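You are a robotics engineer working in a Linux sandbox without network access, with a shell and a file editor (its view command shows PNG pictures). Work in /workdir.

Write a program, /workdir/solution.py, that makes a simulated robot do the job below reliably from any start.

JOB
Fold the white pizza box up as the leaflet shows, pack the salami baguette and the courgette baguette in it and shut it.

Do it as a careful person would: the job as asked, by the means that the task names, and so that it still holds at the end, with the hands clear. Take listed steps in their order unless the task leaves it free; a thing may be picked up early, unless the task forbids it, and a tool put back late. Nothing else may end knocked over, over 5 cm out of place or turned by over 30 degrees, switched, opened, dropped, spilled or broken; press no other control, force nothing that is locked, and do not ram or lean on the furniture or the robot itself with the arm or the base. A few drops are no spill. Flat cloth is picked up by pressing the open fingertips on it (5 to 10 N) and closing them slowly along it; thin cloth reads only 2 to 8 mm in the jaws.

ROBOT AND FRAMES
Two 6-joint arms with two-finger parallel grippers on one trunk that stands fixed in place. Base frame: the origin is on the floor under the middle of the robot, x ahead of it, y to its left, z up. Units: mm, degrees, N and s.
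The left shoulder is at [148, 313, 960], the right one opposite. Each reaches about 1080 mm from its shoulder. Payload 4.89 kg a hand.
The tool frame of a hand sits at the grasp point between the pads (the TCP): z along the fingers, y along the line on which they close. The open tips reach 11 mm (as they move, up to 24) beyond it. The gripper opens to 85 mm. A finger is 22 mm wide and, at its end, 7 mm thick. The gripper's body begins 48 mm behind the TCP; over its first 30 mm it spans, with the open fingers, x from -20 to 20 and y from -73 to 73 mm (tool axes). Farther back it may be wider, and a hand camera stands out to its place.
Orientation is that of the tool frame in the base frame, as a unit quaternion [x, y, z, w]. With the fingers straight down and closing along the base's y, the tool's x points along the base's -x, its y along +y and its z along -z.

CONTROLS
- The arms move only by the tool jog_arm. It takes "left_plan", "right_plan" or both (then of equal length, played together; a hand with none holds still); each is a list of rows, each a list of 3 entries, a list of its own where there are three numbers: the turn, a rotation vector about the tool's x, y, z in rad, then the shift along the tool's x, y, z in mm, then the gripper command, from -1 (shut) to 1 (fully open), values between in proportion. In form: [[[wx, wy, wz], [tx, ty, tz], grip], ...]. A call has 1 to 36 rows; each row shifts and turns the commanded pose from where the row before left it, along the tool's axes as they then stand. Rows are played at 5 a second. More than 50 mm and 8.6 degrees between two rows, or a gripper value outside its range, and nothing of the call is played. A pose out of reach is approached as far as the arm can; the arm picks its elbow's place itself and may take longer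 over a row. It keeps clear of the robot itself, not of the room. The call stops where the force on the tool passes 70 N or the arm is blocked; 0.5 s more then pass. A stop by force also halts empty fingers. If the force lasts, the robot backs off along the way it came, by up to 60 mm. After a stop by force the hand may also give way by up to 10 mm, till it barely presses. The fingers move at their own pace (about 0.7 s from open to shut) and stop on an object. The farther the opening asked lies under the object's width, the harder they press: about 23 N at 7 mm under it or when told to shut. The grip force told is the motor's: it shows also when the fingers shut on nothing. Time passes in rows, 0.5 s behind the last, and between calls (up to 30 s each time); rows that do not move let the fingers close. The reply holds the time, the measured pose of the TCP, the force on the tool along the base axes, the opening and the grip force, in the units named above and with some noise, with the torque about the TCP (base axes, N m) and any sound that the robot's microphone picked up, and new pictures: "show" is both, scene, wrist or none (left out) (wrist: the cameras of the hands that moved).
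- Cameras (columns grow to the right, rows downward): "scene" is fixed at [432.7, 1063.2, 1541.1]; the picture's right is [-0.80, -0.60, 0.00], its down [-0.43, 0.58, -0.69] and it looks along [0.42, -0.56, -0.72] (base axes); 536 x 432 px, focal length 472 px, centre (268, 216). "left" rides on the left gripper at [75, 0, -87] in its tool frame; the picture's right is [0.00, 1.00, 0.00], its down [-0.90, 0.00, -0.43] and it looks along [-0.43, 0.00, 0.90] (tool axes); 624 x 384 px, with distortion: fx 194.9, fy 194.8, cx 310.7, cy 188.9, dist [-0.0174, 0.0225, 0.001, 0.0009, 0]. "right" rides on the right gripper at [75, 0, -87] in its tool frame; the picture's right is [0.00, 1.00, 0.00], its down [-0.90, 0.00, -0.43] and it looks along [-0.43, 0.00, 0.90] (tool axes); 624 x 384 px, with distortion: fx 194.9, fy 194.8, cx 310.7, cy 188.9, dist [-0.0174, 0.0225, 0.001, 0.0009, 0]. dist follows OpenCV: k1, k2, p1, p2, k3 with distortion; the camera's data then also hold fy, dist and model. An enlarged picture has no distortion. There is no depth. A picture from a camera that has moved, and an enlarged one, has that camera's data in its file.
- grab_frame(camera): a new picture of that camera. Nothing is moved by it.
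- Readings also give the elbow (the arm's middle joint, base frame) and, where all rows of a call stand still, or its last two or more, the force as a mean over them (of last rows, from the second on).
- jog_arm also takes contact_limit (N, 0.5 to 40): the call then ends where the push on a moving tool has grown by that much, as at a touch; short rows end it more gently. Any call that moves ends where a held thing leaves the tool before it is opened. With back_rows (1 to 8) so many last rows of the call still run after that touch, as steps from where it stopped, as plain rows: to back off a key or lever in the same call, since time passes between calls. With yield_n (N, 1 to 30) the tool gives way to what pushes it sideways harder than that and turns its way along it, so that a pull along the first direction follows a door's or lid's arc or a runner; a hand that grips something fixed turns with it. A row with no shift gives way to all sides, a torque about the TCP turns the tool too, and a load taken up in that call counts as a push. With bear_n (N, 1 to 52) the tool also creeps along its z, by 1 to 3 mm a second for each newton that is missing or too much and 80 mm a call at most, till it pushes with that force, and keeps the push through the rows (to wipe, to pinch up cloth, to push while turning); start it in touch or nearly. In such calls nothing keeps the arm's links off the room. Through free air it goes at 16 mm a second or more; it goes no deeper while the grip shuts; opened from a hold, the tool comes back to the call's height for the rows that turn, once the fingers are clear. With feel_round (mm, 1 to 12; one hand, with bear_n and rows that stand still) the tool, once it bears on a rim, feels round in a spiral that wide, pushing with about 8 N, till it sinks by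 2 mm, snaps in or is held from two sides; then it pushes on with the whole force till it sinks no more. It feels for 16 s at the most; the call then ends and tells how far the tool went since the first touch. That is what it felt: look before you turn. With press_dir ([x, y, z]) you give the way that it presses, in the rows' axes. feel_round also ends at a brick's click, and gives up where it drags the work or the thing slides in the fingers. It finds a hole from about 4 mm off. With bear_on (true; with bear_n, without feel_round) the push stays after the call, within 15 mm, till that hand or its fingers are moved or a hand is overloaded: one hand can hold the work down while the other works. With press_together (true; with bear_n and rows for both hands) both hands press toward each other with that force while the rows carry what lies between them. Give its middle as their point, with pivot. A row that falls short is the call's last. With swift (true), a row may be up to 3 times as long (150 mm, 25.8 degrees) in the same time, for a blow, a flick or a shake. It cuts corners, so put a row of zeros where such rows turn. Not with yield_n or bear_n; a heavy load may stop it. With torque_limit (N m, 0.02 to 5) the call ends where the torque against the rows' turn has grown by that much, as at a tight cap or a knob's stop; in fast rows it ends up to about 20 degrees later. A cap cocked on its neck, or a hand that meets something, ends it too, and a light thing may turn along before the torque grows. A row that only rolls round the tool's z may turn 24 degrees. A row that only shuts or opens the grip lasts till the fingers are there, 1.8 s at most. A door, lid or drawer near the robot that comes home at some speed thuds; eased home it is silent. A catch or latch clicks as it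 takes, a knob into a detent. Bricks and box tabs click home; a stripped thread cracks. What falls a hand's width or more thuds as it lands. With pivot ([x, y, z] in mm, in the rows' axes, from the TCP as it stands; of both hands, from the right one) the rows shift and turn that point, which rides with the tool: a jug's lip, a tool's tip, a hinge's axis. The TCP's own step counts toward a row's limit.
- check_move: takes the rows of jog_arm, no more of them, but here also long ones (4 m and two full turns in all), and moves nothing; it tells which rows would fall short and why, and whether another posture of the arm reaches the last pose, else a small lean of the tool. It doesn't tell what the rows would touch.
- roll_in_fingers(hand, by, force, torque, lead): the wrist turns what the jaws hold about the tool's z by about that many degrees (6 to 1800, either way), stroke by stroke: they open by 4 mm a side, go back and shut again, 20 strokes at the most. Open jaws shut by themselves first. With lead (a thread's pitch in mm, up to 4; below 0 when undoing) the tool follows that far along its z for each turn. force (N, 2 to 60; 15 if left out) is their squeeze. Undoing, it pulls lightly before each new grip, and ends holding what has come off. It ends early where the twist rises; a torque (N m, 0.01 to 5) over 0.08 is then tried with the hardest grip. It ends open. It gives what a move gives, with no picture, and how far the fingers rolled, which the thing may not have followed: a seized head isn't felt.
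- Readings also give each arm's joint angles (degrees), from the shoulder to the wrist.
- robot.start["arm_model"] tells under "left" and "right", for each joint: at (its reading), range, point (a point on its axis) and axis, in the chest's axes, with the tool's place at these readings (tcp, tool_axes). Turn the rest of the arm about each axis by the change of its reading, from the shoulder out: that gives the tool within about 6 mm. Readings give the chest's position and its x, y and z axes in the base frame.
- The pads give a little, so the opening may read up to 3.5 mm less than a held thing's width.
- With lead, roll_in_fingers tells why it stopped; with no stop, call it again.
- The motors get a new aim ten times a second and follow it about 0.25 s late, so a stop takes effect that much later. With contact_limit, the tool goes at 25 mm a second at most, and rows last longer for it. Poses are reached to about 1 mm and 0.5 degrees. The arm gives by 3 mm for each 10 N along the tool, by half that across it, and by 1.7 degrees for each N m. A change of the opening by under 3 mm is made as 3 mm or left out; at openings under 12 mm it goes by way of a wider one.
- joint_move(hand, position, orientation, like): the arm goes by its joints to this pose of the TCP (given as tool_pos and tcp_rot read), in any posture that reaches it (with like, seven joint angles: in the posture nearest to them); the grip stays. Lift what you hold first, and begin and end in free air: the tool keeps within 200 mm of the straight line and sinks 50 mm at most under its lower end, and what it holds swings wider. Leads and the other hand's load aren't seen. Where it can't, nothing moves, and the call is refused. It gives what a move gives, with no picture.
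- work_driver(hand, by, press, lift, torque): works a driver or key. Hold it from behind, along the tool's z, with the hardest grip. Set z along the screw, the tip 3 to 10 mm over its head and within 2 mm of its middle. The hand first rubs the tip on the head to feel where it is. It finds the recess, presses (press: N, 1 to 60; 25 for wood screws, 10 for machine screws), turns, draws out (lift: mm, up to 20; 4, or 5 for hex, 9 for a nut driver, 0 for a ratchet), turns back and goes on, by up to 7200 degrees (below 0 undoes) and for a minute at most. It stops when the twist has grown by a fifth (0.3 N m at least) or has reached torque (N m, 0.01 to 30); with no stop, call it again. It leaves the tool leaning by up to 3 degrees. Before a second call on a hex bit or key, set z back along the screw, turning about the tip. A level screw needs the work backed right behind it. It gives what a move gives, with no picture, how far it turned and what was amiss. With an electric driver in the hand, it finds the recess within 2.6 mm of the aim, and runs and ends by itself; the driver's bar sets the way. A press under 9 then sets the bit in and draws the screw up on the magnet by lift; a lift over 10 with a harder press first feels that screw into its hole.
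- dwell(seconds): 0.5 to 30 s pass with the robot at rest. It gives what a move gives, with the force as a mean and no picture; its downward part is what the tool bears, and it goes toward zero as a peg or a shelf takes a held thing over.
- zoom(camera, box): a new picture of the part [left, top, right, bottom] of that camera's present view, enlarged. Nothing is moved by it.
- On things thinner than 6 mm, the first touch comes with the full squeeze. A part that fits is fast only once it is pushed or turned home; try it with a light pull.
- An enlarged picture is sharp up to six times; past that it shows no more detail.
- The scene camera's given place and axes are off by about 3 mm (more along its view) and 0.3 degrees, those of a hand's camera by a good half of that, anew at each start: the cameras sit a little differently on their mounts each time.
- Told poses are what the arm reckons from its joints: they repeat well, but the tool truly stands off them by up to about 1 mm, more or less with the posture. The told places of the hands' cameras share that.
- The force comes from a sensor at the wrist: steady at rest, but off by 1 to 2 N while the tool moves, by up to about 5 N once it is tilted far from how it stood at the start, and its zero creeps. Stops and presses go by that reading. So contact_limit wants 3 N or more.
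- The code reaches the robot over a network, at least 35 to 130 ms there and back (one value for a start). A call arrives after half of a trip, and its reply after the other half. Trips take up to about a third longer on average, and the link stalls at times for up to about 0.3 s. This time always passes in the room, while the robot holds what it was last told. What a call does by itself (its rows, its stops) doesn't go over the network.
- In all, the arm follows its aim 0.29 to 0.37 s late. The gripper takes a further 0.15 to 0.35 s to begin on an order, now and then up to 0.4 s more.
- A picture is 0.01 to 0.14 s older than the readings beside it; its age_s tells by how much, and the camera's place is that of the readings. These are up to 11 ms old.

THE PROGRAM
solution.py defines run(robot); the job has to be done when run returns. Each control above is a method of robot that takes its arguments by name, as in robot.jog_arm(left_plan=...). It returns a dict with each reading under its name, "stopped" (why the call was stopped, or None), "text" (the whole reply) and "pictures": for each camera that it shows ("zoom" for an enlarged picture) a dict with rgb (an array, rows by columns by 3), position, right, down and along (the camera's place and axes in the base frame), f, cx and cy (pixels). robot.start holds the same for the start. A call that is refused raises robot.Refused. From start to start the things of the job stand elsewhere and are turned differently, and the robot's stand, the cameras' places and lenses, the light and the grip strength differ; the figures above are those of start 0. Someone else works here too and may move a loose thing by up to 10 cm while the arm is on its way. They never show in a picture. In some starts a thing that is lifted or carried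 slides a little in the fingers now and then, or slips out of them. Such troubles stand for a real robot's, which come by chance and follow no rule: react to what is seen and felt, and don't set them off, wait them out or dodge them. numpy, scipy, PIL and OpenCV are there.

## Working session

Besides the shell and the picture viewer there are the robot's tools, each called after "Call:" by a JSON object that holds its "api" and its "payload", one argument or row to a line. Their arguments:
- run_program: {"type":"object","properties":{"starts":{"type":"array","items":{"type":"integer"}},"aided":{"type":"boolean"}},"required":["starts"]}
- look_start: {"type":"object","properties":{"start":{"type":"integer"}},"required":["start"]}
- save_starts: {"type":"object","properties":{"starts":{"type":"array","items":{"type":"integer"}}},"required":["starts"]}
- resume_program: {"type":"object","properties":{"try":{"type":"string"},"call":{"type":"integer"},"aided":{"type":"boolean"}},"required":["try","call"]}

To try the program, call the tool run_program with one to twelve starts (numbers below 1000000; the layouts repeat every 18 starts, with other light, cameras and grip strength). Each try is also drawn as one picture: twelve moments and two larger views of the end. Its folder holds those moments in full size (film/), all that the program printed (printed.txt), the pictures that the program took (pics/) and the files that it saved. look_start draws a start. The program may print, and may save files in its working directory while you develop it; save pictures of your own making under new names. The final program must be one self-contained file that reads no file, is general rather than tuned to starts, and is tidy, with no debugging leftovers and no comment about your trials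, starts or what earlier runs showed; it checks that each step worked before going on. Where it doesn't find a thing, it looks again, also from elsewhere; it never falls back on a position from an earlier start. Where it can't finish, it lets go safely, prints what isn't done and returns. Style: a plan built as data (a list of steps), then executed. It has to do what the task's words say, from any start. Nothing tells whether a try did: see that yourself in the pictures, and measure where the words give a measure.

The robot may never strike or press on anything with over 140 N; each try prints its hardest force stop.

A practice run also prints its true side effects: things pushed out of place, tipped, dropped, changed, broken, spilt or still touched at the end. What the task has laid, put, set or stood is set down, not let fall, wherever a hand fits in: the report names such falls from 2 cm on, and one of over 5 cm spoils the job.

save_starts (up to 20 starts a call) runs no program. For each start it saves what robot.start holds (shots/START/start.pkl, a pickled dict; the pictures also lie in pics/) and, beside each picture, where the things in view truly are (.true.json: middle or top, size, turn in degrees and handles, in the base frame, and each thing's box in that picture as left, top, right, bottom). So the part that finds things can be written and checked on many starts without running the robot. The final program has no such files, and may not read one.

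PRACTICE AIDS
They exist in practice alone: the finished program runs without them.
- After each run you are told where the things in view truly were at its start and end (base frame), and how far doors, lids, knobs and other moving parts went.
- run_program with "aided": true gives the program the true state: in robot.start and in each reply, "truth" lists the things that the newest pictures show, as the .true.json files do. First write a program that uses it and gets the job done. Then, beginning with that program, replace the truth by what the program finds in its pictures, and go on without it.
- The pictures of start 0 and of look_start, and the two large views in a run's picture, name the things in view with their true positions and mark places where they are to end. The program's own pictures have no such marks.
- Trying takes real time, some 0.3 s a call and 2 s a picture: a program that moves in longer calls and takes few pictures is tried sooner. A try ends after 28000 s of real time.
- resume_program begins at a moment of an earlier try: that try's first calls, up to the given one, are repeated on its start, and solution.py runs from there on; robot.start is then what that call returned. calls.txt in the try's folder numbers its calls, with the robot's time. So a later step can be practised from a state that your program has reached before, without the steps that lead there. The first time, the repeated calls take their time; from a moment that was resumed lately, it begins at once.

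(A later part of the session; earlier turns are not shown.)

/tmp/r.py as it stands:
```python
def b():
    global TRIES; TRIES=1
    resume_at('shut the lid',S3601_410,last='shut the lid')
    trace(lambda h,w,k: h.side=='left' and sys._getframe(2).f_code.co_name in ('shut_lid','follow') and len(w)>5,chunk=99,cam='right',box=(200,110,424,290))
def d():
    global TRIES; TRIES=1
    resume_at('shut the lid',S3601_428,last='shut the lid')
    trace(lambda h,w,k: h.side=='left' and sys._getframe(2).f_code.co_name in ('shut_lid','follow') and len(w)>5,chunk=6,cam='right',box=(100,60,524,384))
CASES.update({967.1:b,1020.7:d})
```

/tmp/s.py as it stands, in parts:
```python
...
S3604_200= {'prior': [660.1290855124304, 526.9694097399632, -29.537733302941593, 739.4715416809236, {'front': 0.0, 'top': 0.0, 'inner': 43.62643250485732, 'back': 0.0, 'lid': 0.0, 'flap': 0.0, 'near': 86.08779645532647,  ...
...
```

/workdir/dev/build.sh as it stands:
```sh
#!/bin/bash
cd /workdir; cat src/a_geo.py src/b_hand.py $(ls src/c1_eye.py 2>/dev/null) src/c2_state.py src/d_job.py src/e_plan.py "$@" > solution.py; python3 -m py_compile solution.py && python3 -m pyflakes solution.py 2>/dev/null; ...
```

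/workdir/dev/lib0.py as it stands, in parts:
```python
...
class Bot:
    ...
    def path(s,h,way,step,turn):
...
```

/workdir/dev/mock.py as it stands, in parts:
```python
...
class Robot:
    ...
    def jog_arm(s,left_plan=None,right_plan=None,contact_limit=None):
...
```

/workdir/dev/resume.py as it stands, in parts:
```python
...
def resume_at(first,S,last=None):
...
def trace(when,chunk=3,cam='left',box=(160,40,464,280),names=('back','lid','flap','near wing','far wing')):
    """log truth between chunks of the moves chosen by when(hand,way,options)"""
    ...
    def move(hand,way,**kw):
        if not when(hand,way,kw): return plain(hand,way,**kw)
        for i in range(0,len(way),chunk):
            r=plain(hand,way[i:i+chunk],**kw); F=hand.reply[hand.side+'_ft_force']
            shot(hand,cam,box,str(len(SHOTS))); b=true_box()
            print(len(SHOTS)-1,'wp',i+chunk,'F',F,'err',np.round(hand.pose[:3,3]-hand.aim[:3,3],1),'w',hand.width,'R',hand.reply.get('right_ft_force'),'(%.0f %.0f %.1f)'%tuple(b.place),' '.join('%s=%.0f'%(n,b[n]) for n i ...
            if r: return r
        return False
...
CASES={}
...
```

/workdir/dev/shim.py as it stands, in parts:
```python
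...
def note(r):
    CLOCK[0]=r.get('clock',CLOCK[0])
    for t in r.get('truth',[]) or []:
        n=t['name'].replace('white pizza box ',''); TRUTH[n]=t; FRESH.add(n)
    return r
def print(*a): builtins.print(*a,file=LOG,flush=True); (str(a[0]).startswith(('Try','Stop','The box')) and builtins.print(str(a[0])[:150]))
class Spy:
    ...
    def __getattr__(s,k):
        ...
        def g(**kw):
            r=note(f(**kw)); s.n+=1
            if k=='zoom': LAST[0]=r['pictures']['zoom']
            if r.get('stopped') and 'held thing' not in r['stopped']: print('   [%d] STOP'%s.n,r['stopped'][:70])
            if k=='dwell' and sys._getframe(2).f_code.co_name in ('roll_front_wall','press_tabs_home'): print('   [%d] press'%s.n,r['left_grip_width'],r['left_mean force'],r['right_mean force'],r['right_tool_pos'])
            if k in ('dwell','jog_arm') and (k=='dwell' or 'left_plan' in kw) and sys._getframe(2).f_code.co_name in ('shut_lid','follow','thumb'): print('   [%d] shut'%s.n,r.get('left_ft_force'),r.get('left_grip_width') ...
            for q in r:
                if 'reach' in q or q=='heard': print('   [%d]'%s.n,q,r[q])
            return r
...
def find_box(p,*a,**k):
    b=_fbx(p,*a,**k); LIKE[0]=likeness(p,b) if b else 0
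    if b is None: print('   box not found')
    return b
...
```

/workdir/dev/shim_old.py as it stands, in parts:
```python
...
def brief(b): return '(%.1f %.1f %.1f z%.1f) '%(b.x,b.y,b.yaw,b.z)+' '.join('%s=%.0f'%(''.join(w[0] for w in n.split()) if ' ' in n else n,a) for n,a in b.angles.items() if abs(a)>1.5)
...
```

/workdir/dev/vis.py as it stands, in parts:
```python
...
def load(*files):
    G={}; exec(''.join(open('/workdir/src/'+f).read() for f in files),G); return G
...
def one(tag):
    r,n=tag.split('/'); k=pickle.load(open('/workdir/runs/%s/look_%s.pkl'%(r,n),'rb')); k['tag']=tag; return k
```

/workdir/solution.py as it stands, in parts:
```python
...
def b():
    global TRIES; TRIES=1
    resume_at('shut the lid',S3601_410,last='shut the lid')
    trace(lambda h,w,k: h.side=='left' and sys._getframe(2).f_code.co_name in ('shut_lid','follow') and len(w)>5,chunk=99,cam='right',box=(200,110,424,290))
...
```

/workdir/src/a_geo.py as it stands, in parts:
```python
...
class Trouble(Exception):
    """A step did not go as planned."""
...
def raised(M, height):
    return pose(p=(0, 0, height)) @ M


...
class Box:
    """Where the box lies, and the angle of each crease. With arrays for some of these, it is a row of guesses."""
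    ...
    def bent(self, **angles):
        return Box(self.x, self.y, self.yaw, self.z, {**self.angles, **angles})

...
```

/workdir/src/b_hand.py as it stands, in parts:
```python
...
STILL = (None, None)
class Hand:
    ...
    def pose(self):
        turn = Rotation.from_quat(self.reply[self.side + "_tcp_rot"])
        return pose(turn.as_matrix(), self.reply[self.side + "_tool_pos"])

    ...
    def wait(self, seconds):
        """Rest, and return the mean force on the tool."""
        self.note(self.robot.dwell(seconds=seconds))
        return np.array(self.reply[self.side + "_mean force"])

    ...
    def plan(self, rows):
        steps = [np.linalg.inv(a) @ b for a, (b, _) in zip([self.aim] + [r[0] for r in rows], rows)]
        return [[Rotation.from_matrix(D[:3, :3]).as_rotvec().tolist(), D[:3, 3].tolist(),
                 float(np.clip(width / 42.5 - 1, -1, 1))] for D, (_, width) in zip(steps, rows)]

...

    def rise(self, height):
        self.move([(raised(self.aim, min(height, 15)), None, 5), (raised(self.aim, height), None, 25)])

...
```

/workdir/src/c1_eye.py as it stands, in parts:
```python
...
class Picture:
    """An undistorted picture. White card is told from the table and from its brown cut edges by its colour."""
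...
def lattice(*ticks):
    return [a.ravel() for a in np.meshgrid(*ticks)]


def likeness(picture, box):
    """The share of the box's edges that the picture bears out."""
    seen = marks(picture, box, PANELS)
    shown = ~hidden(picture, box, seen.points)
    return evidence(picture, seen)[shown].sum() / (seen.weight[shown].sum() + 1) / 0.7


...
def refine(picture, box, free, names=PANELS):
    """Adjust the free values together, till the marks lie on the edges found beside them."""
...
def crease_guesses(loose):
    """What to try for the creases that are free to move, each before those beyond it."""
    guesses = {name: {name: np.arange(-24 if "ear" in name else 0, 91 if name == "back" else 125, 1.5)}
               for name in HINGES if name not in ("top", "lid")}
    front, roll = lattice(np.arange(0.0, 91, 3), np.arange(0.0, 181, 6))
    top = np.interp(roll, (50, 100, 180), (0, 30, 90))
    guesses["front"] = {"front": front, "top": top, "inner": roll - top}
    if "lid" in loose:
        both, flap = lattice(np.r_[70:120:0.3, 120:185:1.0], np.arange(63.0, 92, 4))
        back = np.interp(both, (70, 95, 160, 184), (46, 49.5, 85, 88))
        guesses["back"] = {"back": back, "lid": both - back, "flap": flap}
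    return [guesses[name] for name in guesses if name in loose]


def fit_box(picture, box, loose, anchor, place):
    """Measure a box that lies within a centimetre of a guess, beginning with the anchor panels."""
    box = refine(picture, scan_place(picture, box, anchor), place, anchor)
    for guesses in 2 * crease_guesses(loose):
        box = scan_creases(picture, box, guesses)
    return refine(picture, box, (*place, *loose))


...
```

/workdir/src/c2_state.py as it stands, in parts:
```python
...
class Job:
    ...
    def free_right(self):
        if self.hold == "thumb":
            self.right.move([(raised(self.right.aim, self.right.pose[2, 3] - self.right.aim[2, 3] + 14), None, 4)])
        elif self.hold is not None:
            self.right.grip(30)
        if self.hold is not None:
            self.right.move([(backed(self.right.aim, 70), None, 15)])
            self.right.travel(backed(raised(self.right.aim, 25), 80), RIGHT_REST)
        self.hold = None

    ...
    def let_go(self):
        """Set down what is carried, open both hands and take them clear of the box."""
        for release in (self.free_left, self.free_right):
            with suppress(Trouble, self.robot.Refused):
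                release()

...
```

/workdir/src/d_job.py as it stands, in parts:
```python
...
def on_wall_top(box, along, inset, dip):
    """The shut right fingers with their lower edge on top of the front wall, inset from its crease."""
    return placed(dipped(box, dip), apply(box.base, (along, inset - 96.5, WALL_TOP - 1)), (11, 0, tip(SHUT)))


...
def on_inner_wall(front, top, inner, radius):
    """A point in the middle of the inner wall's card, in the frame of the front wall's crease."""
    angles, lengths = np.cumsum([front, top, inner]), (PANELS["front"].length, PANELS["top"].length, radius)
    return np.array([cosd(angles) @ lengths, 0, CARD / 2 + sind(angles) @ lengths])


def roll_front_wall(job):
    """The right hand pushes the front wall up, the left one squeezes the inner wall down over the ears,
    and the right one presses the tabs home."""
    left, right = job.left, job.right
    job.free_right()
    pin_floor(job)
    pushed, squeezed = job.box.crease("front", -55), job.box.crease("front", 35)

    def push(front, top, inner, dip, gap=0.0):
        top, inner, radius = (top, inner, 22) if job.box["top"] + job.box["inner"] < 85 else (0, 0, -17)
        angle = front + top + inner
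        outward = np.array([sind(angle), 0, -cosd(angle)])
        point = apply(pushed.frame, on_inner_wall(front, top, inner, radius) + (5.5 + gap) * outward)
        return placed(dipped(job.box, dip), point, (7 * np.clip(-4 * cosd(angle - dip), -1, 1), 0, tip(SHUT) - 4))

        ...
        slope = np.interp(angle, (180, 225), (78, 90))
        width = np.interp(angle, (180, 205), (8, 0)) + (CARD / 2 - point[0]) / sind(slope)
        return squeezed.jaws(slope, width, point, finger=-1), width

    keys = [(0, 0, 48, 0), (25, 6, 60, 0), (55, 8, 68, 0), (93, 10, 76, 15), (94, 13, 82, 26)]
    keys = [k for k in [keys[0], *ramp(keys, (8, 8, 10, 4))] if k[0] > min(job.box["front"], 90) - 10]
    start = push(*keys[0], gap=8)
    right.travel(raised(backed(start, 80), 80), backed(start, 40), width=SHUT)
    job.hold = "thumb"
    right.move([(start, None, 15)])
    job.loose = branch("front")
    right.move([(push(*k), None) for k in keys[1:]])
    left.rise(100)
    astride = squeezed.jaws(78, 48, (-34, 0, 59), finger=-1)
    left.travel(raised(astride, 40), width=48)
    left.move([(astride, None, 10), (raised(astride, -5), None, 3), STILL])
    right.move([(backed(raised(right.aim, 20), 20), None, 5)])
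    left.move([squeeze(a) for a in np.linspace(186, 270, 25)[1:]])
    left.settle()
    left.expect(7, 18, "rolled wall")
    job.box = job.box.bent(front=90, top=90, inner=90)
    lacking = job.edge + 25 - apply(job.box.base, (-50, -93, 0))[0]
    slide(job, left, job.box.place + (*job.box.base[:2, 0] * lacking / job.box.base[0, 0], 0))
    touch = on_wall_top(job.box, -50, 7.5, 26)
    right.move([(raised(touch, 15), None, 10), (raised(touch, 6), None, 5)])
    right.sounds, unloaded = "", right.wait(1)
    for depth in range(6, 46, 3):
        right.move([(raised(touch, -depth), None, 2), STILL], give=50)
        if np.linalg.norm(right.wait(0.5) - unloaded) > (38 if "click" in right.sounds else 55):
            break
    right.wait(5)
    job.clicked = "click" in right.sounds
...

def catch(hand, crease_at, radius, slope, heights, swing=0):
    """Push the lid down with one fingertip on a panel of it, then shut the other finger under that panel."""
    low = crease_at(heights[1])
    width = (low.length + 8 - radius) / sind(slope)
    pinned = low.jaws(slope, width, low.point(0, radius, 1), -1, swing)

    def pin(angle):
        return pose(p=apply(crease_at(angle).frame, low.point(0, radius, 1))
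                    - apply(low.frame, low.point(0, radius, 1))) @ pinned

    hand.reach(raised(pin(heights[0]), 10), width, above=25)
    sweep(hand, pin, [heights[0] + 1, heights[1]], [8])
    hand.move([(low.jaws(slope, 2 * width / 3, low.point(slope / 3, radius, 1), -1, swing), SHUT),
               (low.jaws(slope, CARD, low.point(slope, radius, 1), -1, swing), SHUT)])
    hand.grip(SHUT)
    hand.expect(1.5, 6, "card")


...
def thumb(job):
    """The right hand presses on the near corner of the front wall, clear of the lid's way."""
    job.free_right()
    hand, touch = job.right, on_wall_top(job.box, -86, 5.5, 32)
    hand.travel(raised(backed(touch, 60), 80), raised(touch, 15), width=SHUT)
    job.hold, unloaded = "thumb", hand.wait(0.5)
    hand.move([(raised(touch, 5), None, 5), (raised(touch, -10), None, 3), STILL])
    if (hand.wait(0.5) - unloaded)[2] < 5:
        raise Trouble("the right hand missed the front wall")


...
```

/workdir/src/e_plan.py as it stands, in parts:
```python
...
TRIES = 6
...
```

View /tmp/m.png

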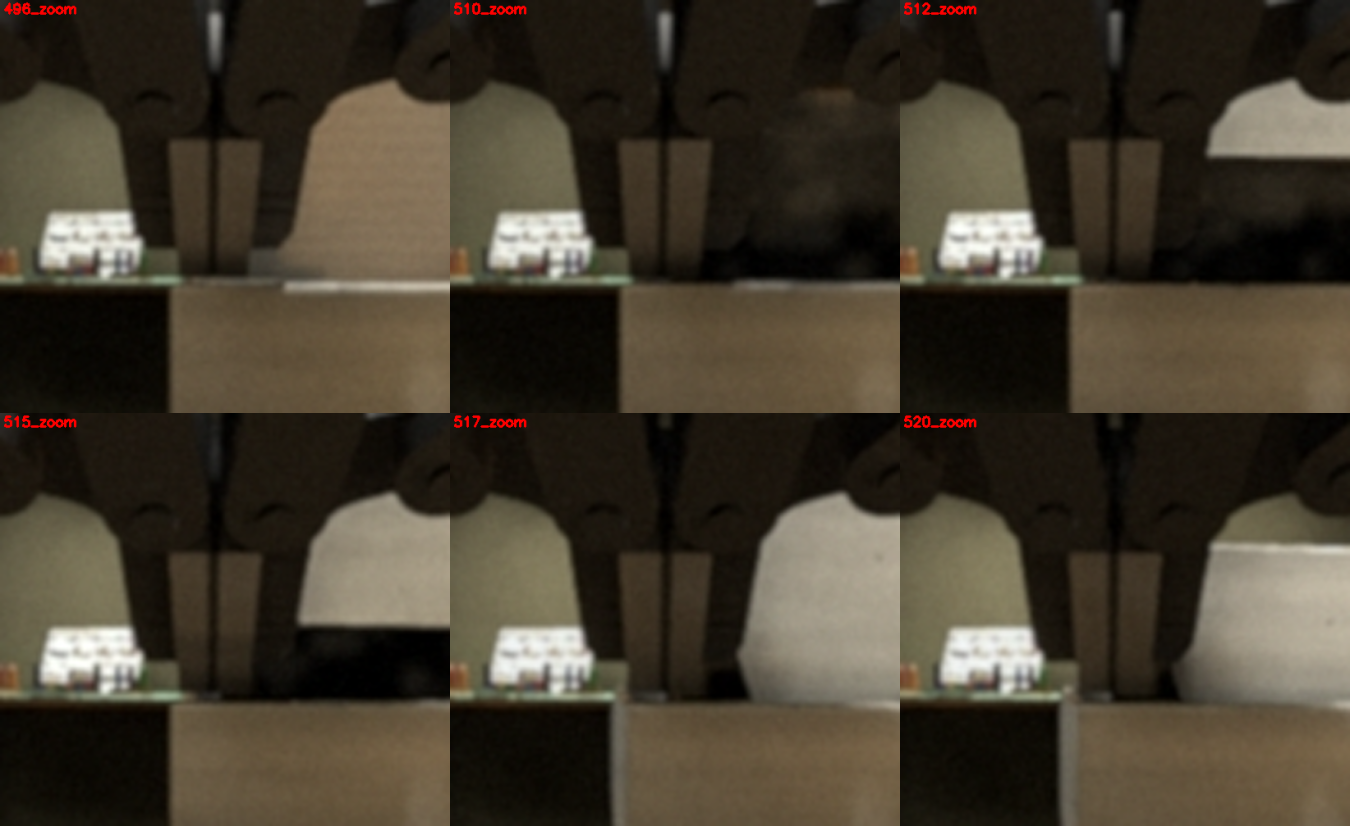

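```bash
cd /workdir; python3 - <<'E'
s=open('src/b_hand.py').read()
s=s.replace('''    def rise(self, height):''','''    def bear_down(self, force):
        """Press down, and keep pressing while the other hand works."""
        self.note(self.robot.jog_arm(**{self.side + "_plan": self.plan([(self.aim, self.opening)] * 12)},
                                     bear_n=force, bear_on=True, press_dir=(-self.aim[2, :3]).tolist()))
        self.aim = self.pose

    def rise(self, height):''')
open('src/b_hand.py','w').write(s)
s=open('src/d_job.py').read()
s=s.replace('''    job.hold, unloaded = "thumb", hand.wait(0.5)
    hand.move([(raised(touch, 5), None, 5), (raised(touch, -10), None, 3), STILL])
    if (hand.wait(0.5) - unloaded)[2] < 5:
''','''    job.hold = "thumb"
    hand.move([(raised(touch, 5), None, 5), (touch, None, 2)])
    hand.bear_down(18)
    if np.linalg.norm((hand.pose - touch)[:3, 3]) > 7:
''')
open('src/d_job.py','w').write(s)
s=open('src/c2_state.py').read()
s=s.replace('''self.right.aim[2, 3] + 14), None, 4)])''','''self.right.aim[2, 3] + 24), None, 4)])''')
open('src/c2_state.py','w').write(s)
s=open('dev/shim.py').read()
s=s.replace('''            for q in r:
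''','''            if 'bear_n' in kw: print('   [%d] bear'%s.n,r['right_ft_force'],np.round(r['right_tool_pos']-sys._getframe(1).f_locals['self'].aim[:3,3],1),r['text'][:0])
            if 'held thing' in (r.get('stopped') or ''): print('   [%d] left-the-tool'%s.n,sys._getframe(2).f_code.co_name,sys._getframe(3).f_code.co_name,r['stopped'][11:30],r.get('right_ft_force'))
            for q in r:
''')
open('dev/shim.py','w').write(s)
E
dev/build.sh dev/shim.py dev/resume.py /tmp/s.py /tmp/r.py
```

```text
(no output)
```

Call:
{"api": "resume_program", "payload": {
  "try": "054_start3601",
  "call": 428,
  "aided": true
}}

```text
start 3601: the program ran to its end; ended at 1101 s after 49 calls; force stops 0; side effects: none; picture: runs/063_start3601/film.png
truly, at the start (base frame, mm): white pizza box middle [748.0, 511.0, 741.0], turned -21.0 degrees; salami baguette middle [810.0, 183.0, 763.0], turned -133.0 degrees; white pizza box inside top [749.0, 512.0, 743.0], turned -21.0 degrees; courgette baguette middle [871.0, 114.0, 763.0], turned -141.0 degrees; red plug middle [756.0, -58.0, 747.0], turned -81.0 degrees; yellow plug middle [758.0, -198.0, 747.0], turned -81.0 degrees; white pizza box left front ear middle [597.0, 437.0, 741.0], turned to -0.0 degrees (shut 90.0, open 0.0); serving board middle [840.0, 149.0, 746.0], turned -138.0 degrees; white pizza box left side middle [640.0, 551.0, 741.0], turned to 0.0 degrees (shut 90.0, open 0.0); white pizza box front wall middle [706.0, 398.0, 741.0], turned to -0.0 degrees (shut 90.0, open 0.0); white pizza box wall top middle [696.0, 372.0, 741.0], turned to -0.0 degrees (shut 90.0, open 0.0); white pizza box inner wall middle [686.0, 347.0, 741.0], turned to 0.0 degrees (shut 90.0, open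 0.0); white pizza box left back ear middle [683.0, 664.0, 741.0], turned to 0.0 degrees (shut 90.0, open 0.0)
truly, at the end (base frame, mm): white pizza box middle [705.0, 466.0, 741.0], turned 15.0 degrees; salami baguette middle [742.0, 479.0, 754.0], turned -75.0 degrees; white pizza box inside top [704.0, 468.0, 743.0], turned 15.0 degrees; courgette baguette middle [666.0, 456.0, 754.0], turned -76.0 degrees; white pizza box lid middle [703.0, 473.0, 786.0], turned to 94.5 degrees (shut 90.0, open 0.0); white pizza box wall top middle [728.0, 376.0, 789.0], turned to 92.6 degrees (shut 90.0, open 0.0); white pizza box right lid wing middle [786.0, 492.0, 767.0], turned to 95.7 degrees (shut 90.0, open 0.0); white pizza box right side middle [793.0, 489.0, 766.0], turned to 89.7 degrees (shut 90.0, open 0.0); white pizza box right back ear middle [744.0, 573.0, 766.0], turned to 89.4 degrees (shut 90.0, open 0.0); white pizza box inner wall middle [727.0, 380.0, 766.0], turned to 86.6 degrees (shut 90.0, open 0.0); white pizza box lid flap middle [726.0, 384.0, 763.0], turned to 85.2 degrees (shut 90.0, open 0.0); white pizza box front wall middle [729.0, 373.0, 766.0], turned to 89.4 degrees (shut 90.0, open 0.0); white pizza box back wall middle [680.0, 561.0, 766.0], turned to 87.5 degrees (shut 90.0, open 0.0); white pizza box left lid wing middle [621.0, 449.0, 767.0], turned to 95.9 degrees (shut 90.0, open 0.0); white pizza box left side middle [616.0, 443.0, 766.0], turned to 89.9 degrees (shut 90.0, open 0.0); white pizza box left back ear middle [619.0, 541.0, 765.0], turned to 89.4 degrees (shut 90.0, open 0.0)
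truly, parts that move: white pizza box left front ear turns from 90 (shut) to 0 (open) degrees: -0 at the start, -0 to -0 on the way, -0 at the end; white pizza box left side turns from 90 (shut) to 0 (open) degrees: 0 at the start, 0 to 89.9 on the way, 89.9 at the end; white pizza box front wall turns from 90 (shut) to 0 (open) degrees: -0 at the start, -0 to 90.5 on the way, 89.4 at the end; white pizza box wall top turns from 90 (shut) to 0 (open) degrees: -0 at the start, -0 to 94.1 on the way, 92.6 at the end; white pizza box inner wall turns from 90 (shut) to 0 (open) degrees: 0 at the start, 0 to 86.6 on the way, 86.6 at the end; white pizza box left back ear turns from 90 (shut) to 0 (open) degrees: 0 at the start, 0 to 89.4 on the way, 89.4 at the end; white pizza box lid flap turns from 90 (shut) to 0 (open) degrees: 68.3 at the start, 68.1 to 110.4 on the way, 85.2 at the end; white pizza box right lid wing turns from 90 (shut) to 0 (open) degrees: 96.3 at the start, 95.7 to 96.3 on the way, 95.7 at the end
The box is folded, packed and shut.
```

```bash
cd /workdir; cat runs/063_start3601/log.txt | cut -c1-160
```

```text
[3] t=1023 (703.9 466.2 14.2) L0.50 err -1.1 1.2 0.3 back=49 lid=45 top=90/93 s c
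   [7] bear [1.9, 0.8, 19.2] [ 0.3  0.1 -0.2] 
0 wp 6 F [-1.8, 0.0, -0.2] err [-0.6  0.2 -0.3] w 0.0 R [2.4, 0.7, 17.7] (705 465 13.9) back=56 lid=47 flap=68 near wing=96 far wing=96
1 wp 12 F [-1.2, -0.1, 0.2] err [-0.7  0.2  0.3] w 0.0 R [2.6, 2.0, 17.4] (705 465 13.9) back=75 lid=58 flap=68 near wing=96 far wing=96
2 wp 18 F [-1.1, -0.4, -0.4] err [-0.4 -0.1 -0.2] w 0.0 R [2.8, 1.3, 17.2] (705 465 13.9) back=84 lid=62 flap=68 near wing=96 far wing=96
3 wp 24 F [-0.6, -0.4, 0.2] err [-0.4  0.1 -0.4] w 0.0 R [2.6, 1.8, 17.4] (705 465 13.9) back=85 lid=66 flap=68 near wing=96 far wing=96
4 wp 30 F [-1.3, -0.4, 0.3] err [-0.9 -0.2 -0.7] w 42.0 R [2.8, 1.6, 17.0] (705 465 13.9) back=86 lid=70 flap=68 near wing=96 far wing=96
5 wp 36 F [-1.0, -0.2, 0.5] err [-0.3  0.2 -0.8] w 85.3 R [3.0, 1.5, 17.2] (705 465 13.9) back=86 lid=71 flap=68 near wing=96 far wing=96
6 wp 42 F [0.1, -0.1, -1.0] err [-1.  -0.2 -0.8] w 73.2 R [2.7, 1.3, 17.4] (706 465 13.9) back=86 lid=72 flap=68 near wing=96 far wing=96
7 wp 6 F [1.7, -1.2, 0.7] err [-1.1 -0.2 -0.5] w 65.7 R [2.6, 1.0, 17.6] (706 465 14.5) back=85 lid=74 flap=79 near wing=96 far wing=96
8 wp 12 F [-0.1, -3.1, -0.1] err [-0.5 -0.1 -0.3] w 61.6 R [3.2, 1.2, 17.0] (705 465 14.5) back=85 lid=76 flap=92 near wing=96 far wing=96
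9 wp 18 F [0.5, -3.5, 0.5] err [-0.2  0.1  0.3] w 54.0 R [3.3, 1.3, 17.4] (705 466 14.5) back=86 lid=77 flap=110 near wing=96 far wing=96
10 wp 24 F [2.0, -2.8, 1.0] err [-0.1 -0.3  0.4] w 54.5 R [3.3, 1.8, 17.3] (705 466 14.5) back=86 lid=80 flap=110 near wing=96 far wing=96
11 wp 30 F [1.2, -3.4, 0.9] err [-0.7 -0.8 -0.4] w 54.5 R [3.2, 1.8, 17.2] (705 466 14.5) back=86 lid=84 flap=110 near wing=96 far wing=96
12 wp 6 F [-0.2, 0.1, 0.4] err [-0.9  0.4 -0.7] w 85.3 R [5.5, 1.9, 17.3] (705 466 14.5) back=87 lid=84 flap=90 near wing=96 far wing=96
13 wp 12 F [0.3, -0.5, 0.5] err [-0.8  0.6 -0.9] w 85.3 R [5.2, 2.0, 17.1] (705 466 14.5) back=87 lid=84 flap=90 near wing=96 far wing=96
14 wp 6 F [-0.7, -0.3, 0.1] err [-1.3  0.3 -0.4] w 85.3 R [0.2, 1.3, -1.2] (705 466 14.5) back=87 lid=93 flap=86 near wing=96 far wing=96
15 wp 12 F [-0.1, -0.2, -0.3] err [-0.3  0.6 -0.3] w 85.3 R [0.7, 1.2, -1.1] (705 466 14.5) back=87 lid=93 flap=86 near wing=96 far wing=96
[49] t=1101 (702.7 467.2 14.8) L0.66 err -2.3 1.2 0.3 back=87 lid=95 flap=53/85 top=90/93 s c
The box is folded, packed and shut.
```

```bash
cd /workdir; python3 - <<'E'
s=open('src/d_job.py').read()
s=s.replace('''        top, inner, radius = (top, inner, 22) if job.box["top"] + job.box["inner"] < 85 else (0, 0, -17)
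        angle = front + top + inner
''','''        top, inner = max(top, job.box["top"]), max(inner, job.box["inner"])
        angle = front + top + inner
''').replace("on_inner_wall(front, top, inner, radius) + (5.5 + gap)","on_inner_wall(front, top, inner, 22) + (5.5 + gap)")
old=s[s.index("    touch = on_wall_top(job.box, -50, 7.5, 26)"):s.index("def catch(")]
s=s.replace(old,'''    job.clicked = press_tabs_home(right, on_wall_top(job.box, -50, 7.5, 26))
    job.free_right()
    left.let_go(30)


''')
s=s.replace('''def roll_front_wall(job):''','''def press_tabs_home(hand, touch):
    """Press on the rolled wall, harder and harder. Returns whether its tabs were heard to click."""
    hand.move([(raised(touch, 15), None, 10), (raised(touch, 6), None, 5)])
    hand.sounds, unloaded = "", hand.wait(1)
    for depth in range(6, 46, 3):
        hand.move([(raised(touch, -depth), None, 2), STILL], give=50)
        if np.linalg.norm(hand.wait(0.5) - unloaded) > (38 if "click" in hand.sounds else 55):
            break
        if hand.pose[2, 3] < touch[2, 3] - 8:
            raise Trouble("the right hand missed the rolled wall")
    hand.wait(5)
    return "click" in hand.sounds


def roll_front_wall(job):''')
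open('src/d_job.py','w').write(s)
E
cat > /tmp/r.py <<'E'
def a():
    global TRIES; TRIES=1
    resume_at('roll it over',S3604_200,last='roll it over')
    trace(lambda h,w,k: len(w)>8 and sys._getframe(2).f_code.co_name=='roll_front_wall',chunk=5,box=(100,0,524,300),names=('front','top','inner','near front ear','far front ear'))
CASES.update({496:a})
E
dev/build.sh dev/shim.py dev/resume.py /tmp/s.py /tmp/r.py
```

```text
(no output)
```

Call:
{"api": "resume_program", "payload": {
  "try": "054_start3604",
  "call": 200,
  "aided": true
}}

```text
start 3604: the program ran to its end; ended at 586 s after 46 calls; force stops 0; side effects: none; picture: runs/064_start3604/film.png
truly, at the start (base frame, mm): white pizza box middle [746.0, 513.0, 741.0], turned -9.0 degrees; salami baguette middle [791.0, 159.0, 763.0], turned -55.0 degrees; white pizza box inside top [747.0, 515.0, 743.0], turned -9.0 degrees; courgette baguette middle [871.0, 205.0, 763.0], turned -63.0 degrees; red plug middle [756.0, -58.0, 747.0], turned -81.0 degrees; white pizza box left side middle [632.0, 530.0, 741.0], turned to 0.0 degrees (shut 90.0, open 0.0); white pizza box left front ear middle [614.0, 409.0, 741.0], turned to -0.0 degrees (shut 90.0, open 0.0); yellow plug middle [758.0, -198.0, 747.0], turned -81.0 degrees; white pizza box left back ear middle [650.0, 649.0, 741.0], turned to 0.0 degrees (shut 90.0, open 0.0); white pizza box front wall middle [728.0, 394.0, 741.0], turned to -0.0 degrees (shut 90.0, open 0.0); white pizza box wall top middle [724.0, 367.0, 741.0], turned to -0.0 degrees (shut 90.0, open 0.0); white pizza box inner wall middle [720.0, 340.0, 741.0], turned to 0.0 degrees (shut 90.0, open 0.0); serving board middle [830.0, 181.0, 746.0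], turned -60.0 degrees; white pizza box back wall middle [764.0, 632.0, 741.0], turned to -0.0 degrees (shut 90.0, open 0.0); white pizza box left lid wing middle [678.0, 766.0, 741.0], turned to 0.0 degrees (shut 90.0, open 0.0)
truly, at the end (base frame, mm): white pizza box middle [722.0, 560.0, 742.0], turned -49.0 degrees; salami baguette middle [791.0, 159.0, 763.0], turned -55.0 degrees; white pizza box inside top [724.0, 561.0, 743.0], turned -49.0 degrees; courgette baguette middle [871.0, 205.0, 763.0], turned -63.0 degrees; white pizza box right back ear middle [836.0, 572.0, 767.0], turned to 90.1 degrees (shut 90.0, open 0.0); white pizza box left back ear middle [749.0, 671.0, 767.0], turned to 90.1 degrees (shut 90.0, open 0.0); white pizza box right side middle [783.0, 490.0, 766.0], turned to 87.1 degrees (shut 90.0, open 0.0); white pizza box back wall middle [813.0, 639.0, 742.0], turned to -0.1 degrees (shut 90.0, open 0.0); white pizza box left side middle [661.0, 630.0, 766.0], turned to 87.1 degrees (shut 90.0, open 0.0); white pizza box lid middle [900.0, 715.0, 741.0], turned to 0.1 degrees (shut 90.0, open 0.0); white pizza box inner wall middle [631.0, 481.0, 795.0], turned to 73.0 degrees (shut 90.0, open 0.0); white pizza box right lid wing middle [972.0, 638.0, 742.0], turned to 0.4 degrees (shut 90.0, open 0.0); white pizza box right front ear middle [694.0, 451.0, 767.0], turned to 90.2 degrees (shut 90.0, open 0.0); white pizza box left front ear middle [610.0, 547.0, 767.0], turned to 90.0 degrees (shut 90.0, open 0.0); red plug middle [756.0, -58.0, 747.0], turned -81.0 degrees; yellow plug middle [758.0, -198.0, 747.0], turned -81.0 degrees
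truly, parts that move: white pizza box left side turns from 90 (shut) to 0 (open) degrees: 0 at the start, 0 to 90.2 on the way, 87.1 at the end; white pizza box left front ear turns from 90 (shut) to 0 (open) degrees: -0 at the start, -0 to 91.8 on the way, 90 at the end; white pizza box left back ear turns from 90 (shut) to 0 (open) degrees: 0 at the start, 0 to 90.6 on the way, 90.1 at the end; white pizza box front wall turns from 90 (shut) to 0 (open) degrees: -0 at the start, -0 to 90.6 on the way, 39.2 at the end; white pizza box wall top turns from 90 (shut) to 0 (open) degrees: -0 at the start, -0 to 44.9 on the way, 21.4 at the end; white pizza box inner wall turns from 90 (shut) to 0 (open) degrees: 0 at the start, 0 to 129.9 on the way, 73 at the end; white pizza box back wall turns from 90 (shut) to 0 (open) degrees: -0 at the start, -0.9 to 4.1 on the way, -0.1 at the end; white pizza box left lid wing turns from 90 (shut) to 0 (open) degrees: 0 at the start, 0 to 1.3 on the way, 1.2 at the end
Trying to fold the front wall up and roll it over into its slots: the left hand fell short of its goal.
Stopped: could not fold the front wall up and roll it over into its slots. Not done: fold the front wall up and roll it over into its slots.
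```

```bash
cd /workdir; cat runs/064_start3604/log.txt | cut -c1-180
```

```text
[3] t=498 (664.1 529.3 -30.9) L0.42 err -0.9 -0.7 -0.2 front=35/52 top=82/21 inner=88/73
   [6] STOP stopped in row 18 (left hand): the force on the tool changed by as muc
0 wp 5 F [0.0, -2.2, -2.0] err [ 0.6  0.4 -1. ] w 0.0 R [0.0, -2.2, -2.0] (666 530 -30.7) front=85 top=21 inner=73 near front ear=89 far front ear=89
1 wp 10 F [-4.4, -5.5, -1.9] err [-1.1 -0.6 -0.9] w 0.0 R [-4.4, -5.5, -1.9] (667 533 -31.9) front=90 top=21 inner=73 near front ear=90 far front ear=90
2 wp 15 F [-9.8, -9.4, 1.8] err [-2.1 -1.4  1.8] w 0.0 R [-9.8, -9.4, 1.8] (673 540 -34.0) front=91 top=20 inner=74 near front ear=92 far front ear=92
3 wp 20 F [-11.7, -7.4, 7.3] err [-3.2 -0.5  4.6] w 0.0 R [-11.7, -7.4, 7.3] (680 541 -39.7) front=89 top=12 inner=85 near front ear=90 far front ear=90
4 wp 25 F [-12.3, -9.8, 7.2] err [-4.1 -1.4  5.9] w 0.0 R [-12.3, -9.8, 7.2] (680 541 -39.7) front=89 top=12 inner=85 near front ear=90 far front ear=90
   [20] left-the-tool move rise row 3 (left hand):  [-0.5, 0.2, -1.0]
5 wp 5 F [-2.7, -4.0, 12.1] err [ 0.1 -1.2  5.5] w 36.4 R [0.0, 0.1, -1.2] (710 545 -50.3) front=54 top=28 inner=94 near front ear=91 far front ear=91
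6 wp 10 F [-2.4, 2.6, 28.2] err [ 2.5  2.1 13.5] w 31.2 R [0.0, -0.1, -1.1] (710 545 -50.3) front=54 top=29 inner=94 near front ear=90 far front ear=91
   [29] left-the-tool move roll_front_wall row 5 (left hand):  [0.4, -0.4, -0.8]
Trying to fold the front wall up and roll it over into its slots: the left hand fell short of its goal.
   box not found
[46] t=586 (721.1 559.1 -48.9) L0.66 err -0.9 -0.9 -0.2 front=24/39 top=38/21 inner=72
Stopped: could not fold the front wall up and roll it over into its slots. Not done: fold the front wall up and roll it over into its slots.
```

```bash
cd /workdir; python3 - <<'E'
s=open('src/c1_eye.py').read()
old=s[s.index("    front, roll = lattice("):s.index('    if "lid" in loose:')]
new='''    front, roll = lattice(np.arange(0.0, 70, 2), np.arange(0.0, 112, 3))
    front, roll = np.append(front, 90), np.append(roll, 180)
    top = np.interp(roll, (50, 95, 180), (0, 22, 90))
    guesses["front"] = {"front": front, "top": top, "inner": roll - top}
'''
s=s.replace(old,new)
s=s.replace("    return refine(picture, box, (*place, *loose))","    return refine(picture, box, [name for name in (*place, *loose) if name != \"top\"])")
open('src/c1_eye.py','w').write(s)
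E
cat > /tmp/t1.py <<'E'
import sys; sys.path.insert(0,'dev')
from vis import *
G=load('a_geo.py','c1_eye.py'); globals().update({k:v for k,v in G.items() if not k.startswith('__')})
for tag in ('064_start3604/003','064_start3604/046','055_start3604/039','057_start3604/062','054_start3604/200','054_start3604/250','054_start3604/262','054_start3604/313','054_start3604/325','054_start3604/347'):
    k=one(tag); p=Picture(k['pic'],k['mount']); b=Box(*k['prior'])
    for pr in (b,b.bent(front=90,top=90,inner=90)):
        f=find_box(p,pr,k['loose'])
        print(tag,f and (np.round(f.place,1),[round(f[n]) for n in k['loose']],round(likeness(p,f),2).item()),k['box'] and [k['box'][4][n] for n in k['loose']])
E
python3 /tmp/t1.py; dev/build.sh dev/shim.py dev/resume.py /tmp/s.py /tmp/r.py
```

```text
064_start3604/003 (array([664.2, 529.3, -30.9]), [53, 25, 71], 0.49) [52.0, 21.0, 73.1]
064_start3604/003 (array([664.2, 529.3, -30.9]), [53, 25, 71], 0.49) [52.0, 21.0, 73.1]
064_start3604/046 (array([721.1, 559.1, -48.9]), [41, 21, 70], 0.66) [39.2, 21.4, 73.0]
064_start3604/046 (array([721.1, 559.1, -48.9]), [41, 21, 70], 0.66) [39.2, 21.4, 73.0]
055_start3604/039 None [52.1, 22.2, 75.9]
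055_start3604/039 (array([666.4, 527. , -32.3]), [53, 21, 78], 0.35) [52.1, 22.2, 75.9]
057_start3604/062 (array([706.9, 497.9, -28.8]), [91, 86, 94], 0.4) [89.4, 92.4, 86.7]
057_start3604/062 (array([706.9, 497.9, -28.8]), [90, 90, 90], 0.4) [89.4, 92.4, 86.7]
054_start3604/200 (array([664.3, 529.3, -30.9]), [47, 11, 63], 0.43) None
054_start3604/200 (array([664.4, 529.2, -30.8]), [87, 90, 121], 0.58) None
054_start3604/250 (array([722.6, 555.9, -24.6]), [15, 21, 71], 0.56) None
054_start3604/250 (array([722.6, 555.9, -24.6]), [15, 21, 71], 0.56) None
054_start3604/262 (array([659.9, 525.7, -29.8]), [9, 35, 79], 0.7) None
054_start3604/262 (array([659.9, 525.8, -29.8]), [7, 35, 80], 0.68) None
054_start3604/313 (array([752.1, 537.2, -36.9]), [33, 12, 60], 0.72) None
054_start3604/313 (array([752.1, 537.2, -36.9]), [33, 11, 61], 0.72) None
054_start3604/325 (array([659.7, 525.4, -29.8]), [32, 15, 58], 0.72) None
054_start3604/325 (array([659.7, 525.5, -29.8]), [32, 12, 61], 0.71) None
054_start3604/347 (array([677.3, 560. , -30.6]), [35, 15, 61], 0.69) None
054_start3604/347 (array([677.3, 560. , -30.6]), [35, 15, 61], 0.69) None
```

Call:
{"api": "resume_program", "payload": {
  "try": "054_start3604",
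  "call": 200,
  "aided": true
}}

```text
start 3604: the program ran to its end; ended at 579 s after 53 calls; force stops 0; side effects: none; picture: runs/065_start3604/film.png
truly, at the start (base frame, mm): white pizza box middle [746.0, 513.0, 741.0], turned -9.0 degrees; salami baguette middle [791.0, 159.0, 763.0], turned -55.0 degrees; white pizza box inside top [747.0, 515.0, 743.0], turned -9.0 degrees; courgette baguette middle [871.0, 205.0, 763.0], turned -63.0 degrees; red plug middle [756.0, -58.0, 747.0], turned -81.0 degrees; white pizza box left side middle [632.0, 530.0, 741.0], turned to 0.0 degrees (shut 90.0, open 0.0); white pizza box left front ear middle [614.0, 409.0, 741.0], turned to -0.0 degrees (shut 90.0, open 0.0); yellow plug middle [758.0, -198.0, 747.0], turned -81.0 degrees; white pizza box left back ear middle [650.0, 649.0, 741.0], turned to 0.0 degrees (shut 90.0, open 0.0); white pizza box front wall middle [728.0, 394.0, 741.0], turned to -0.0 degrees (shut 90.0, open 0.0); white pizza box wall top middle [724.0, 367.0, 741.0], turned to -0.0 degrees (shut 90.0, open 0.0); white pizza box inner wall middle [720.0, 340.0, 741.0], turned to 0.0 degrees (shut 90.0, open 0.0); serving board middle [830.0, 181.0, 746.0], turned -60.0 degrees; white pizza box back wall middle [764.0, 632.0, 741.0], turned to -0.0 degrees (shut 90.0, open 0.0); white pizza box left lid wing middle [678.0, 766.0, 741.0], turned to 0.0 degrees (shut 90.0, open 0.0)
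truly, at the end (base frame, mm): white pizza box middle [746.0, 543.0, 742.0], turned -25.0 degrees; salami baguette middle [791.0, 159.0, 763.0], turned -55.0 degrees; white pizza box inside top [747.0, 545.0, 743.0], turned -25.0 degrees; courgette baguette middle [871.0, 205.0, 763.0], turned -63.0 degrees; white pizza box right back ear middle [847.0, 599.0, 769.0], turned to 90.0 degrees (shut 90.0, open 0.0); white pizza box right side middle [832.0, 504.0, 766.0], turned to 81.9 degrees (shut 90.0, open 0.0); white pizza box left back ear middle [725.0, 655.0, 767.0], turned to 90.0 degrees (shut 90.0, open 0.0); white pizza box back wall middle [796.0, 653.0, 742.0], turned to -0.3 degrees (shut 90.0, open 0.0); white pizza box left side middle [662.0, 582.0, 766.0], turned to 87.7 degrees (shut 90.0, open 0.0); white pizza box right front ear middle [766.0, 428.0, 769.0], turned to 83.7 degrees (shut 90.0, open 0.0); white pizza box left front ear middle [649.0, 484.0, 767.0], turned to 86.8 degrees (shut 90.0, open 0.0); white pizza box lid middle [845.0, 758.0, 741.0], turned to 0.2 degrees (shut 90.0, open 0.0); white pizza box inner wall middle [684.0, 410.0, 779.0], turned to 67.4 degrees (shut 90.0, open 0.0); white pizza box right lid wing middle [942.0, 716.0, 742.0], turned to 0.3 degrees (shut 90.0, open 0.0); white pizza box front wall middle [696.0, 434.0, 747.0], turned to 12.6 degrees (shut 90.0, open 0.0); red plug middle [756.0, -58.0, 747.0], turned -81.0 degrees
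truly, parts that move: white pizza box left side turns from 90 (shut) to 0 (open) degrees: 0 at the start, 0 to 89.9 on the way, 87.7 at the end; white pizza box left front ear turns from 90 (shut) to 0 (open) degrees: -0 at the start, -0 to 88.5 on the way, 86.8 at the end; white pizza box left back ear turns from 90 (shut) to 0 (open) degrees: 0 at the start, 0 to 90.2 on the way, 90 at the end; white pizza box front wall turns from 90 (shut) to 0 (open) degrees: -0 at the start, -0 to 66 on the way, 12.6 at the end; white pizza box wall top turns from 90 (shut) to 0 (open) degrees: -0 at the start, -0 to 28.5 on the way, 15.4 at the end; white pizza box inner wall turns from 90 (shut) to 0 (open) degrees: 0 at the start, 0 to 95.6 on the way, 67.4 at the end; white pizza box back wall turns from 90 (shut) to 0 (open) degrees: -0 at the start, -2.2 to -0 on the way, -0.3 at the end; white pizza box left lid wing turns from 90 (shut) to 0 (open) degrees: 0 at the start, 0 to 1.1 on the way, 1.1 at the end
Trying to fold the front wall up and roll it over into its slots: the right hand missed the rolled wall.
Stopped: could not fold the front wall up and roll it over into its slots. Not done: fold the front wall up and roll it over into its slots.
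```

```bash
cd /workdir; cat runs/065_start3604/log.txt | cut -c1-150
```

```text
[3] t=498 (664.1 529.5 -30.8) L0.48 err -0.9 -0.5 -0.2 front=52 top=28/21 inner=69/73
   [6] STOP stopped in row 19 (left hand): the force on the tool changed by as muc
0 wp 5 F [0.3, -0.5, -1.7] err [ 0.5  0.5 -0. ] w 0.0 R [0.3, -0.5, -1.7] (666 530 -30.7) front=58 top=23 inner=80 near front ear=88 far front ear=88
1 wp 10 F [0.4, -0.6, -0.8] err [ 0.7  0.7 -0.3] w 0.0 R [0.4, -0.6, -0.8] (666 530 -30.7) front=66 top=25 inner=88 near front ear=88 far front ear=88
2 wp 15 F [1.1, -0.1, 1.5] err [0.5 0.7 0.5] w 0.0 R [1.1, -0.1, 1.5] (666 530 -30.7) front=64 top=26 inner=94 near front ear=88 far front ear=88
3 wp 20 F [1.8, 1.5, 3.1] err [0.6 0.4 1. ] w 0.0 R [1.8, 1.5, 3.1] (666 530 -30.7) front=63 top=26 inner=95 near front ear=88 far front ear=88
   [18] left-the-tool move rise row 4 (left hand):  [0.2, 0.3, 1.0]
4 wp 5 F [-1.0, -1.4, 3.2] err [-0.3 -0.2  0.9] w 34.5 R [-0.2, 0.5, -0.6] (677 559 -28.6) front=35 top=23 inner=81 near front ear=87 far front ear=86
5 wp 10 F [-3.1, 2.5, 18.4] err [1.  2.  8.3] w 30.8 R [0.0, 0.3, -0.6] (678 559 -29.4) front=36 top=24 inner=80 near front ear=87 far front ear=85
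   [27] left-the-tool move roll_front_wall row 5 (left hand):  [0.3, 0.3, -0.6]
6 wp 15 F [-0.4, -0.8, 4.3] err [-0.2 -0.1  0.6] w 21.6 R [0.1, 0.3, -1.0] (685 543 -36.9) front=50 top=23 inner=78 near front ear=87 far front ear=86
7 wp 20 F [-0.5, 0.4, 1.0] err [-0.3 -0.5 -0.8] w 16.0 R [0.1, 0.4, -0.8] (689 569 -32.5) front=30 top=16 inner=62 near front ear=87 far front ear=84
8 wp 25 F [0.9, 3.3, 3.1] err [0.3 0.7 0.7] w 13.3 R [-1.3, -2.7, -0.7] (692 568 -34.0) front=28 top=20 inner=56 near front ear=87 far front ear=84
   [34] holds left rolled wall 13.3
   [36] left-the-tool move press_tabs_home row 8 (left hand):  [-1.6, 0.1, -0.4]
   [38] press 8.5 [-0.15, -1.45, 0.56] [-0.22, 0.0, 1.07] [614.2, 436.4, 815.8]
   [40] press 8.5 [-0.08, -1.54, 0.35] [0.38, 0.07, 1.94] [613.7, 436.1, 803.8]
   [42] press 8.5 [-0.06, -1.44, 0.46] [0.7, 0.15, 3.13] [613.9, 436.1, 801.5]
   [44] press 8.5 [0.06, -1.32, 0.55] [0.41, -0.08, 6.98] [613.8, 436.0, 801.1]
Trying to fold the front wall up and roll it over into its slots: the right hand missed the rolled wall.
[53] t=579 (745.6 542.5 -24.6) L0.51 err -0.4 -0.5 0.2 front=14 top=32/15 inner=74/67
Stopped: could not fold the front wall up and roll it over into its slots. Not done: fold the front wall up and roll it over into its slots.
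```

```bash
cd /workdir; dev/build.sh dev/shim.py; cat > dev/brief.sh <<'E'
#!/bin/bash
# brief.sh RUN : short view of each try's log
for d in /workdir/runs/$1_start*; do echo "== ${d##*/} minL $(grep -o ' L0\.[0-9]*' $d/log.txt | sort | head -1) roll $(grep 'rolled wall' $d/log.txt | grep holds | awk '{print $NF}' | tr '\n' ' ') sq $(grep squeeze $d/log.txt | awk '{printf "%s:%s ",$3,$6}')"; grep -E "left-the-tool|Trying|Stopped|not found|reach|blocked|thud" $d/log.txt | cut -c1-130; tail -2 $d/log.txt | head -1 | cut -c1-100; done
E
chmod +x dev/brief.sh
```

```text
(no output)
```

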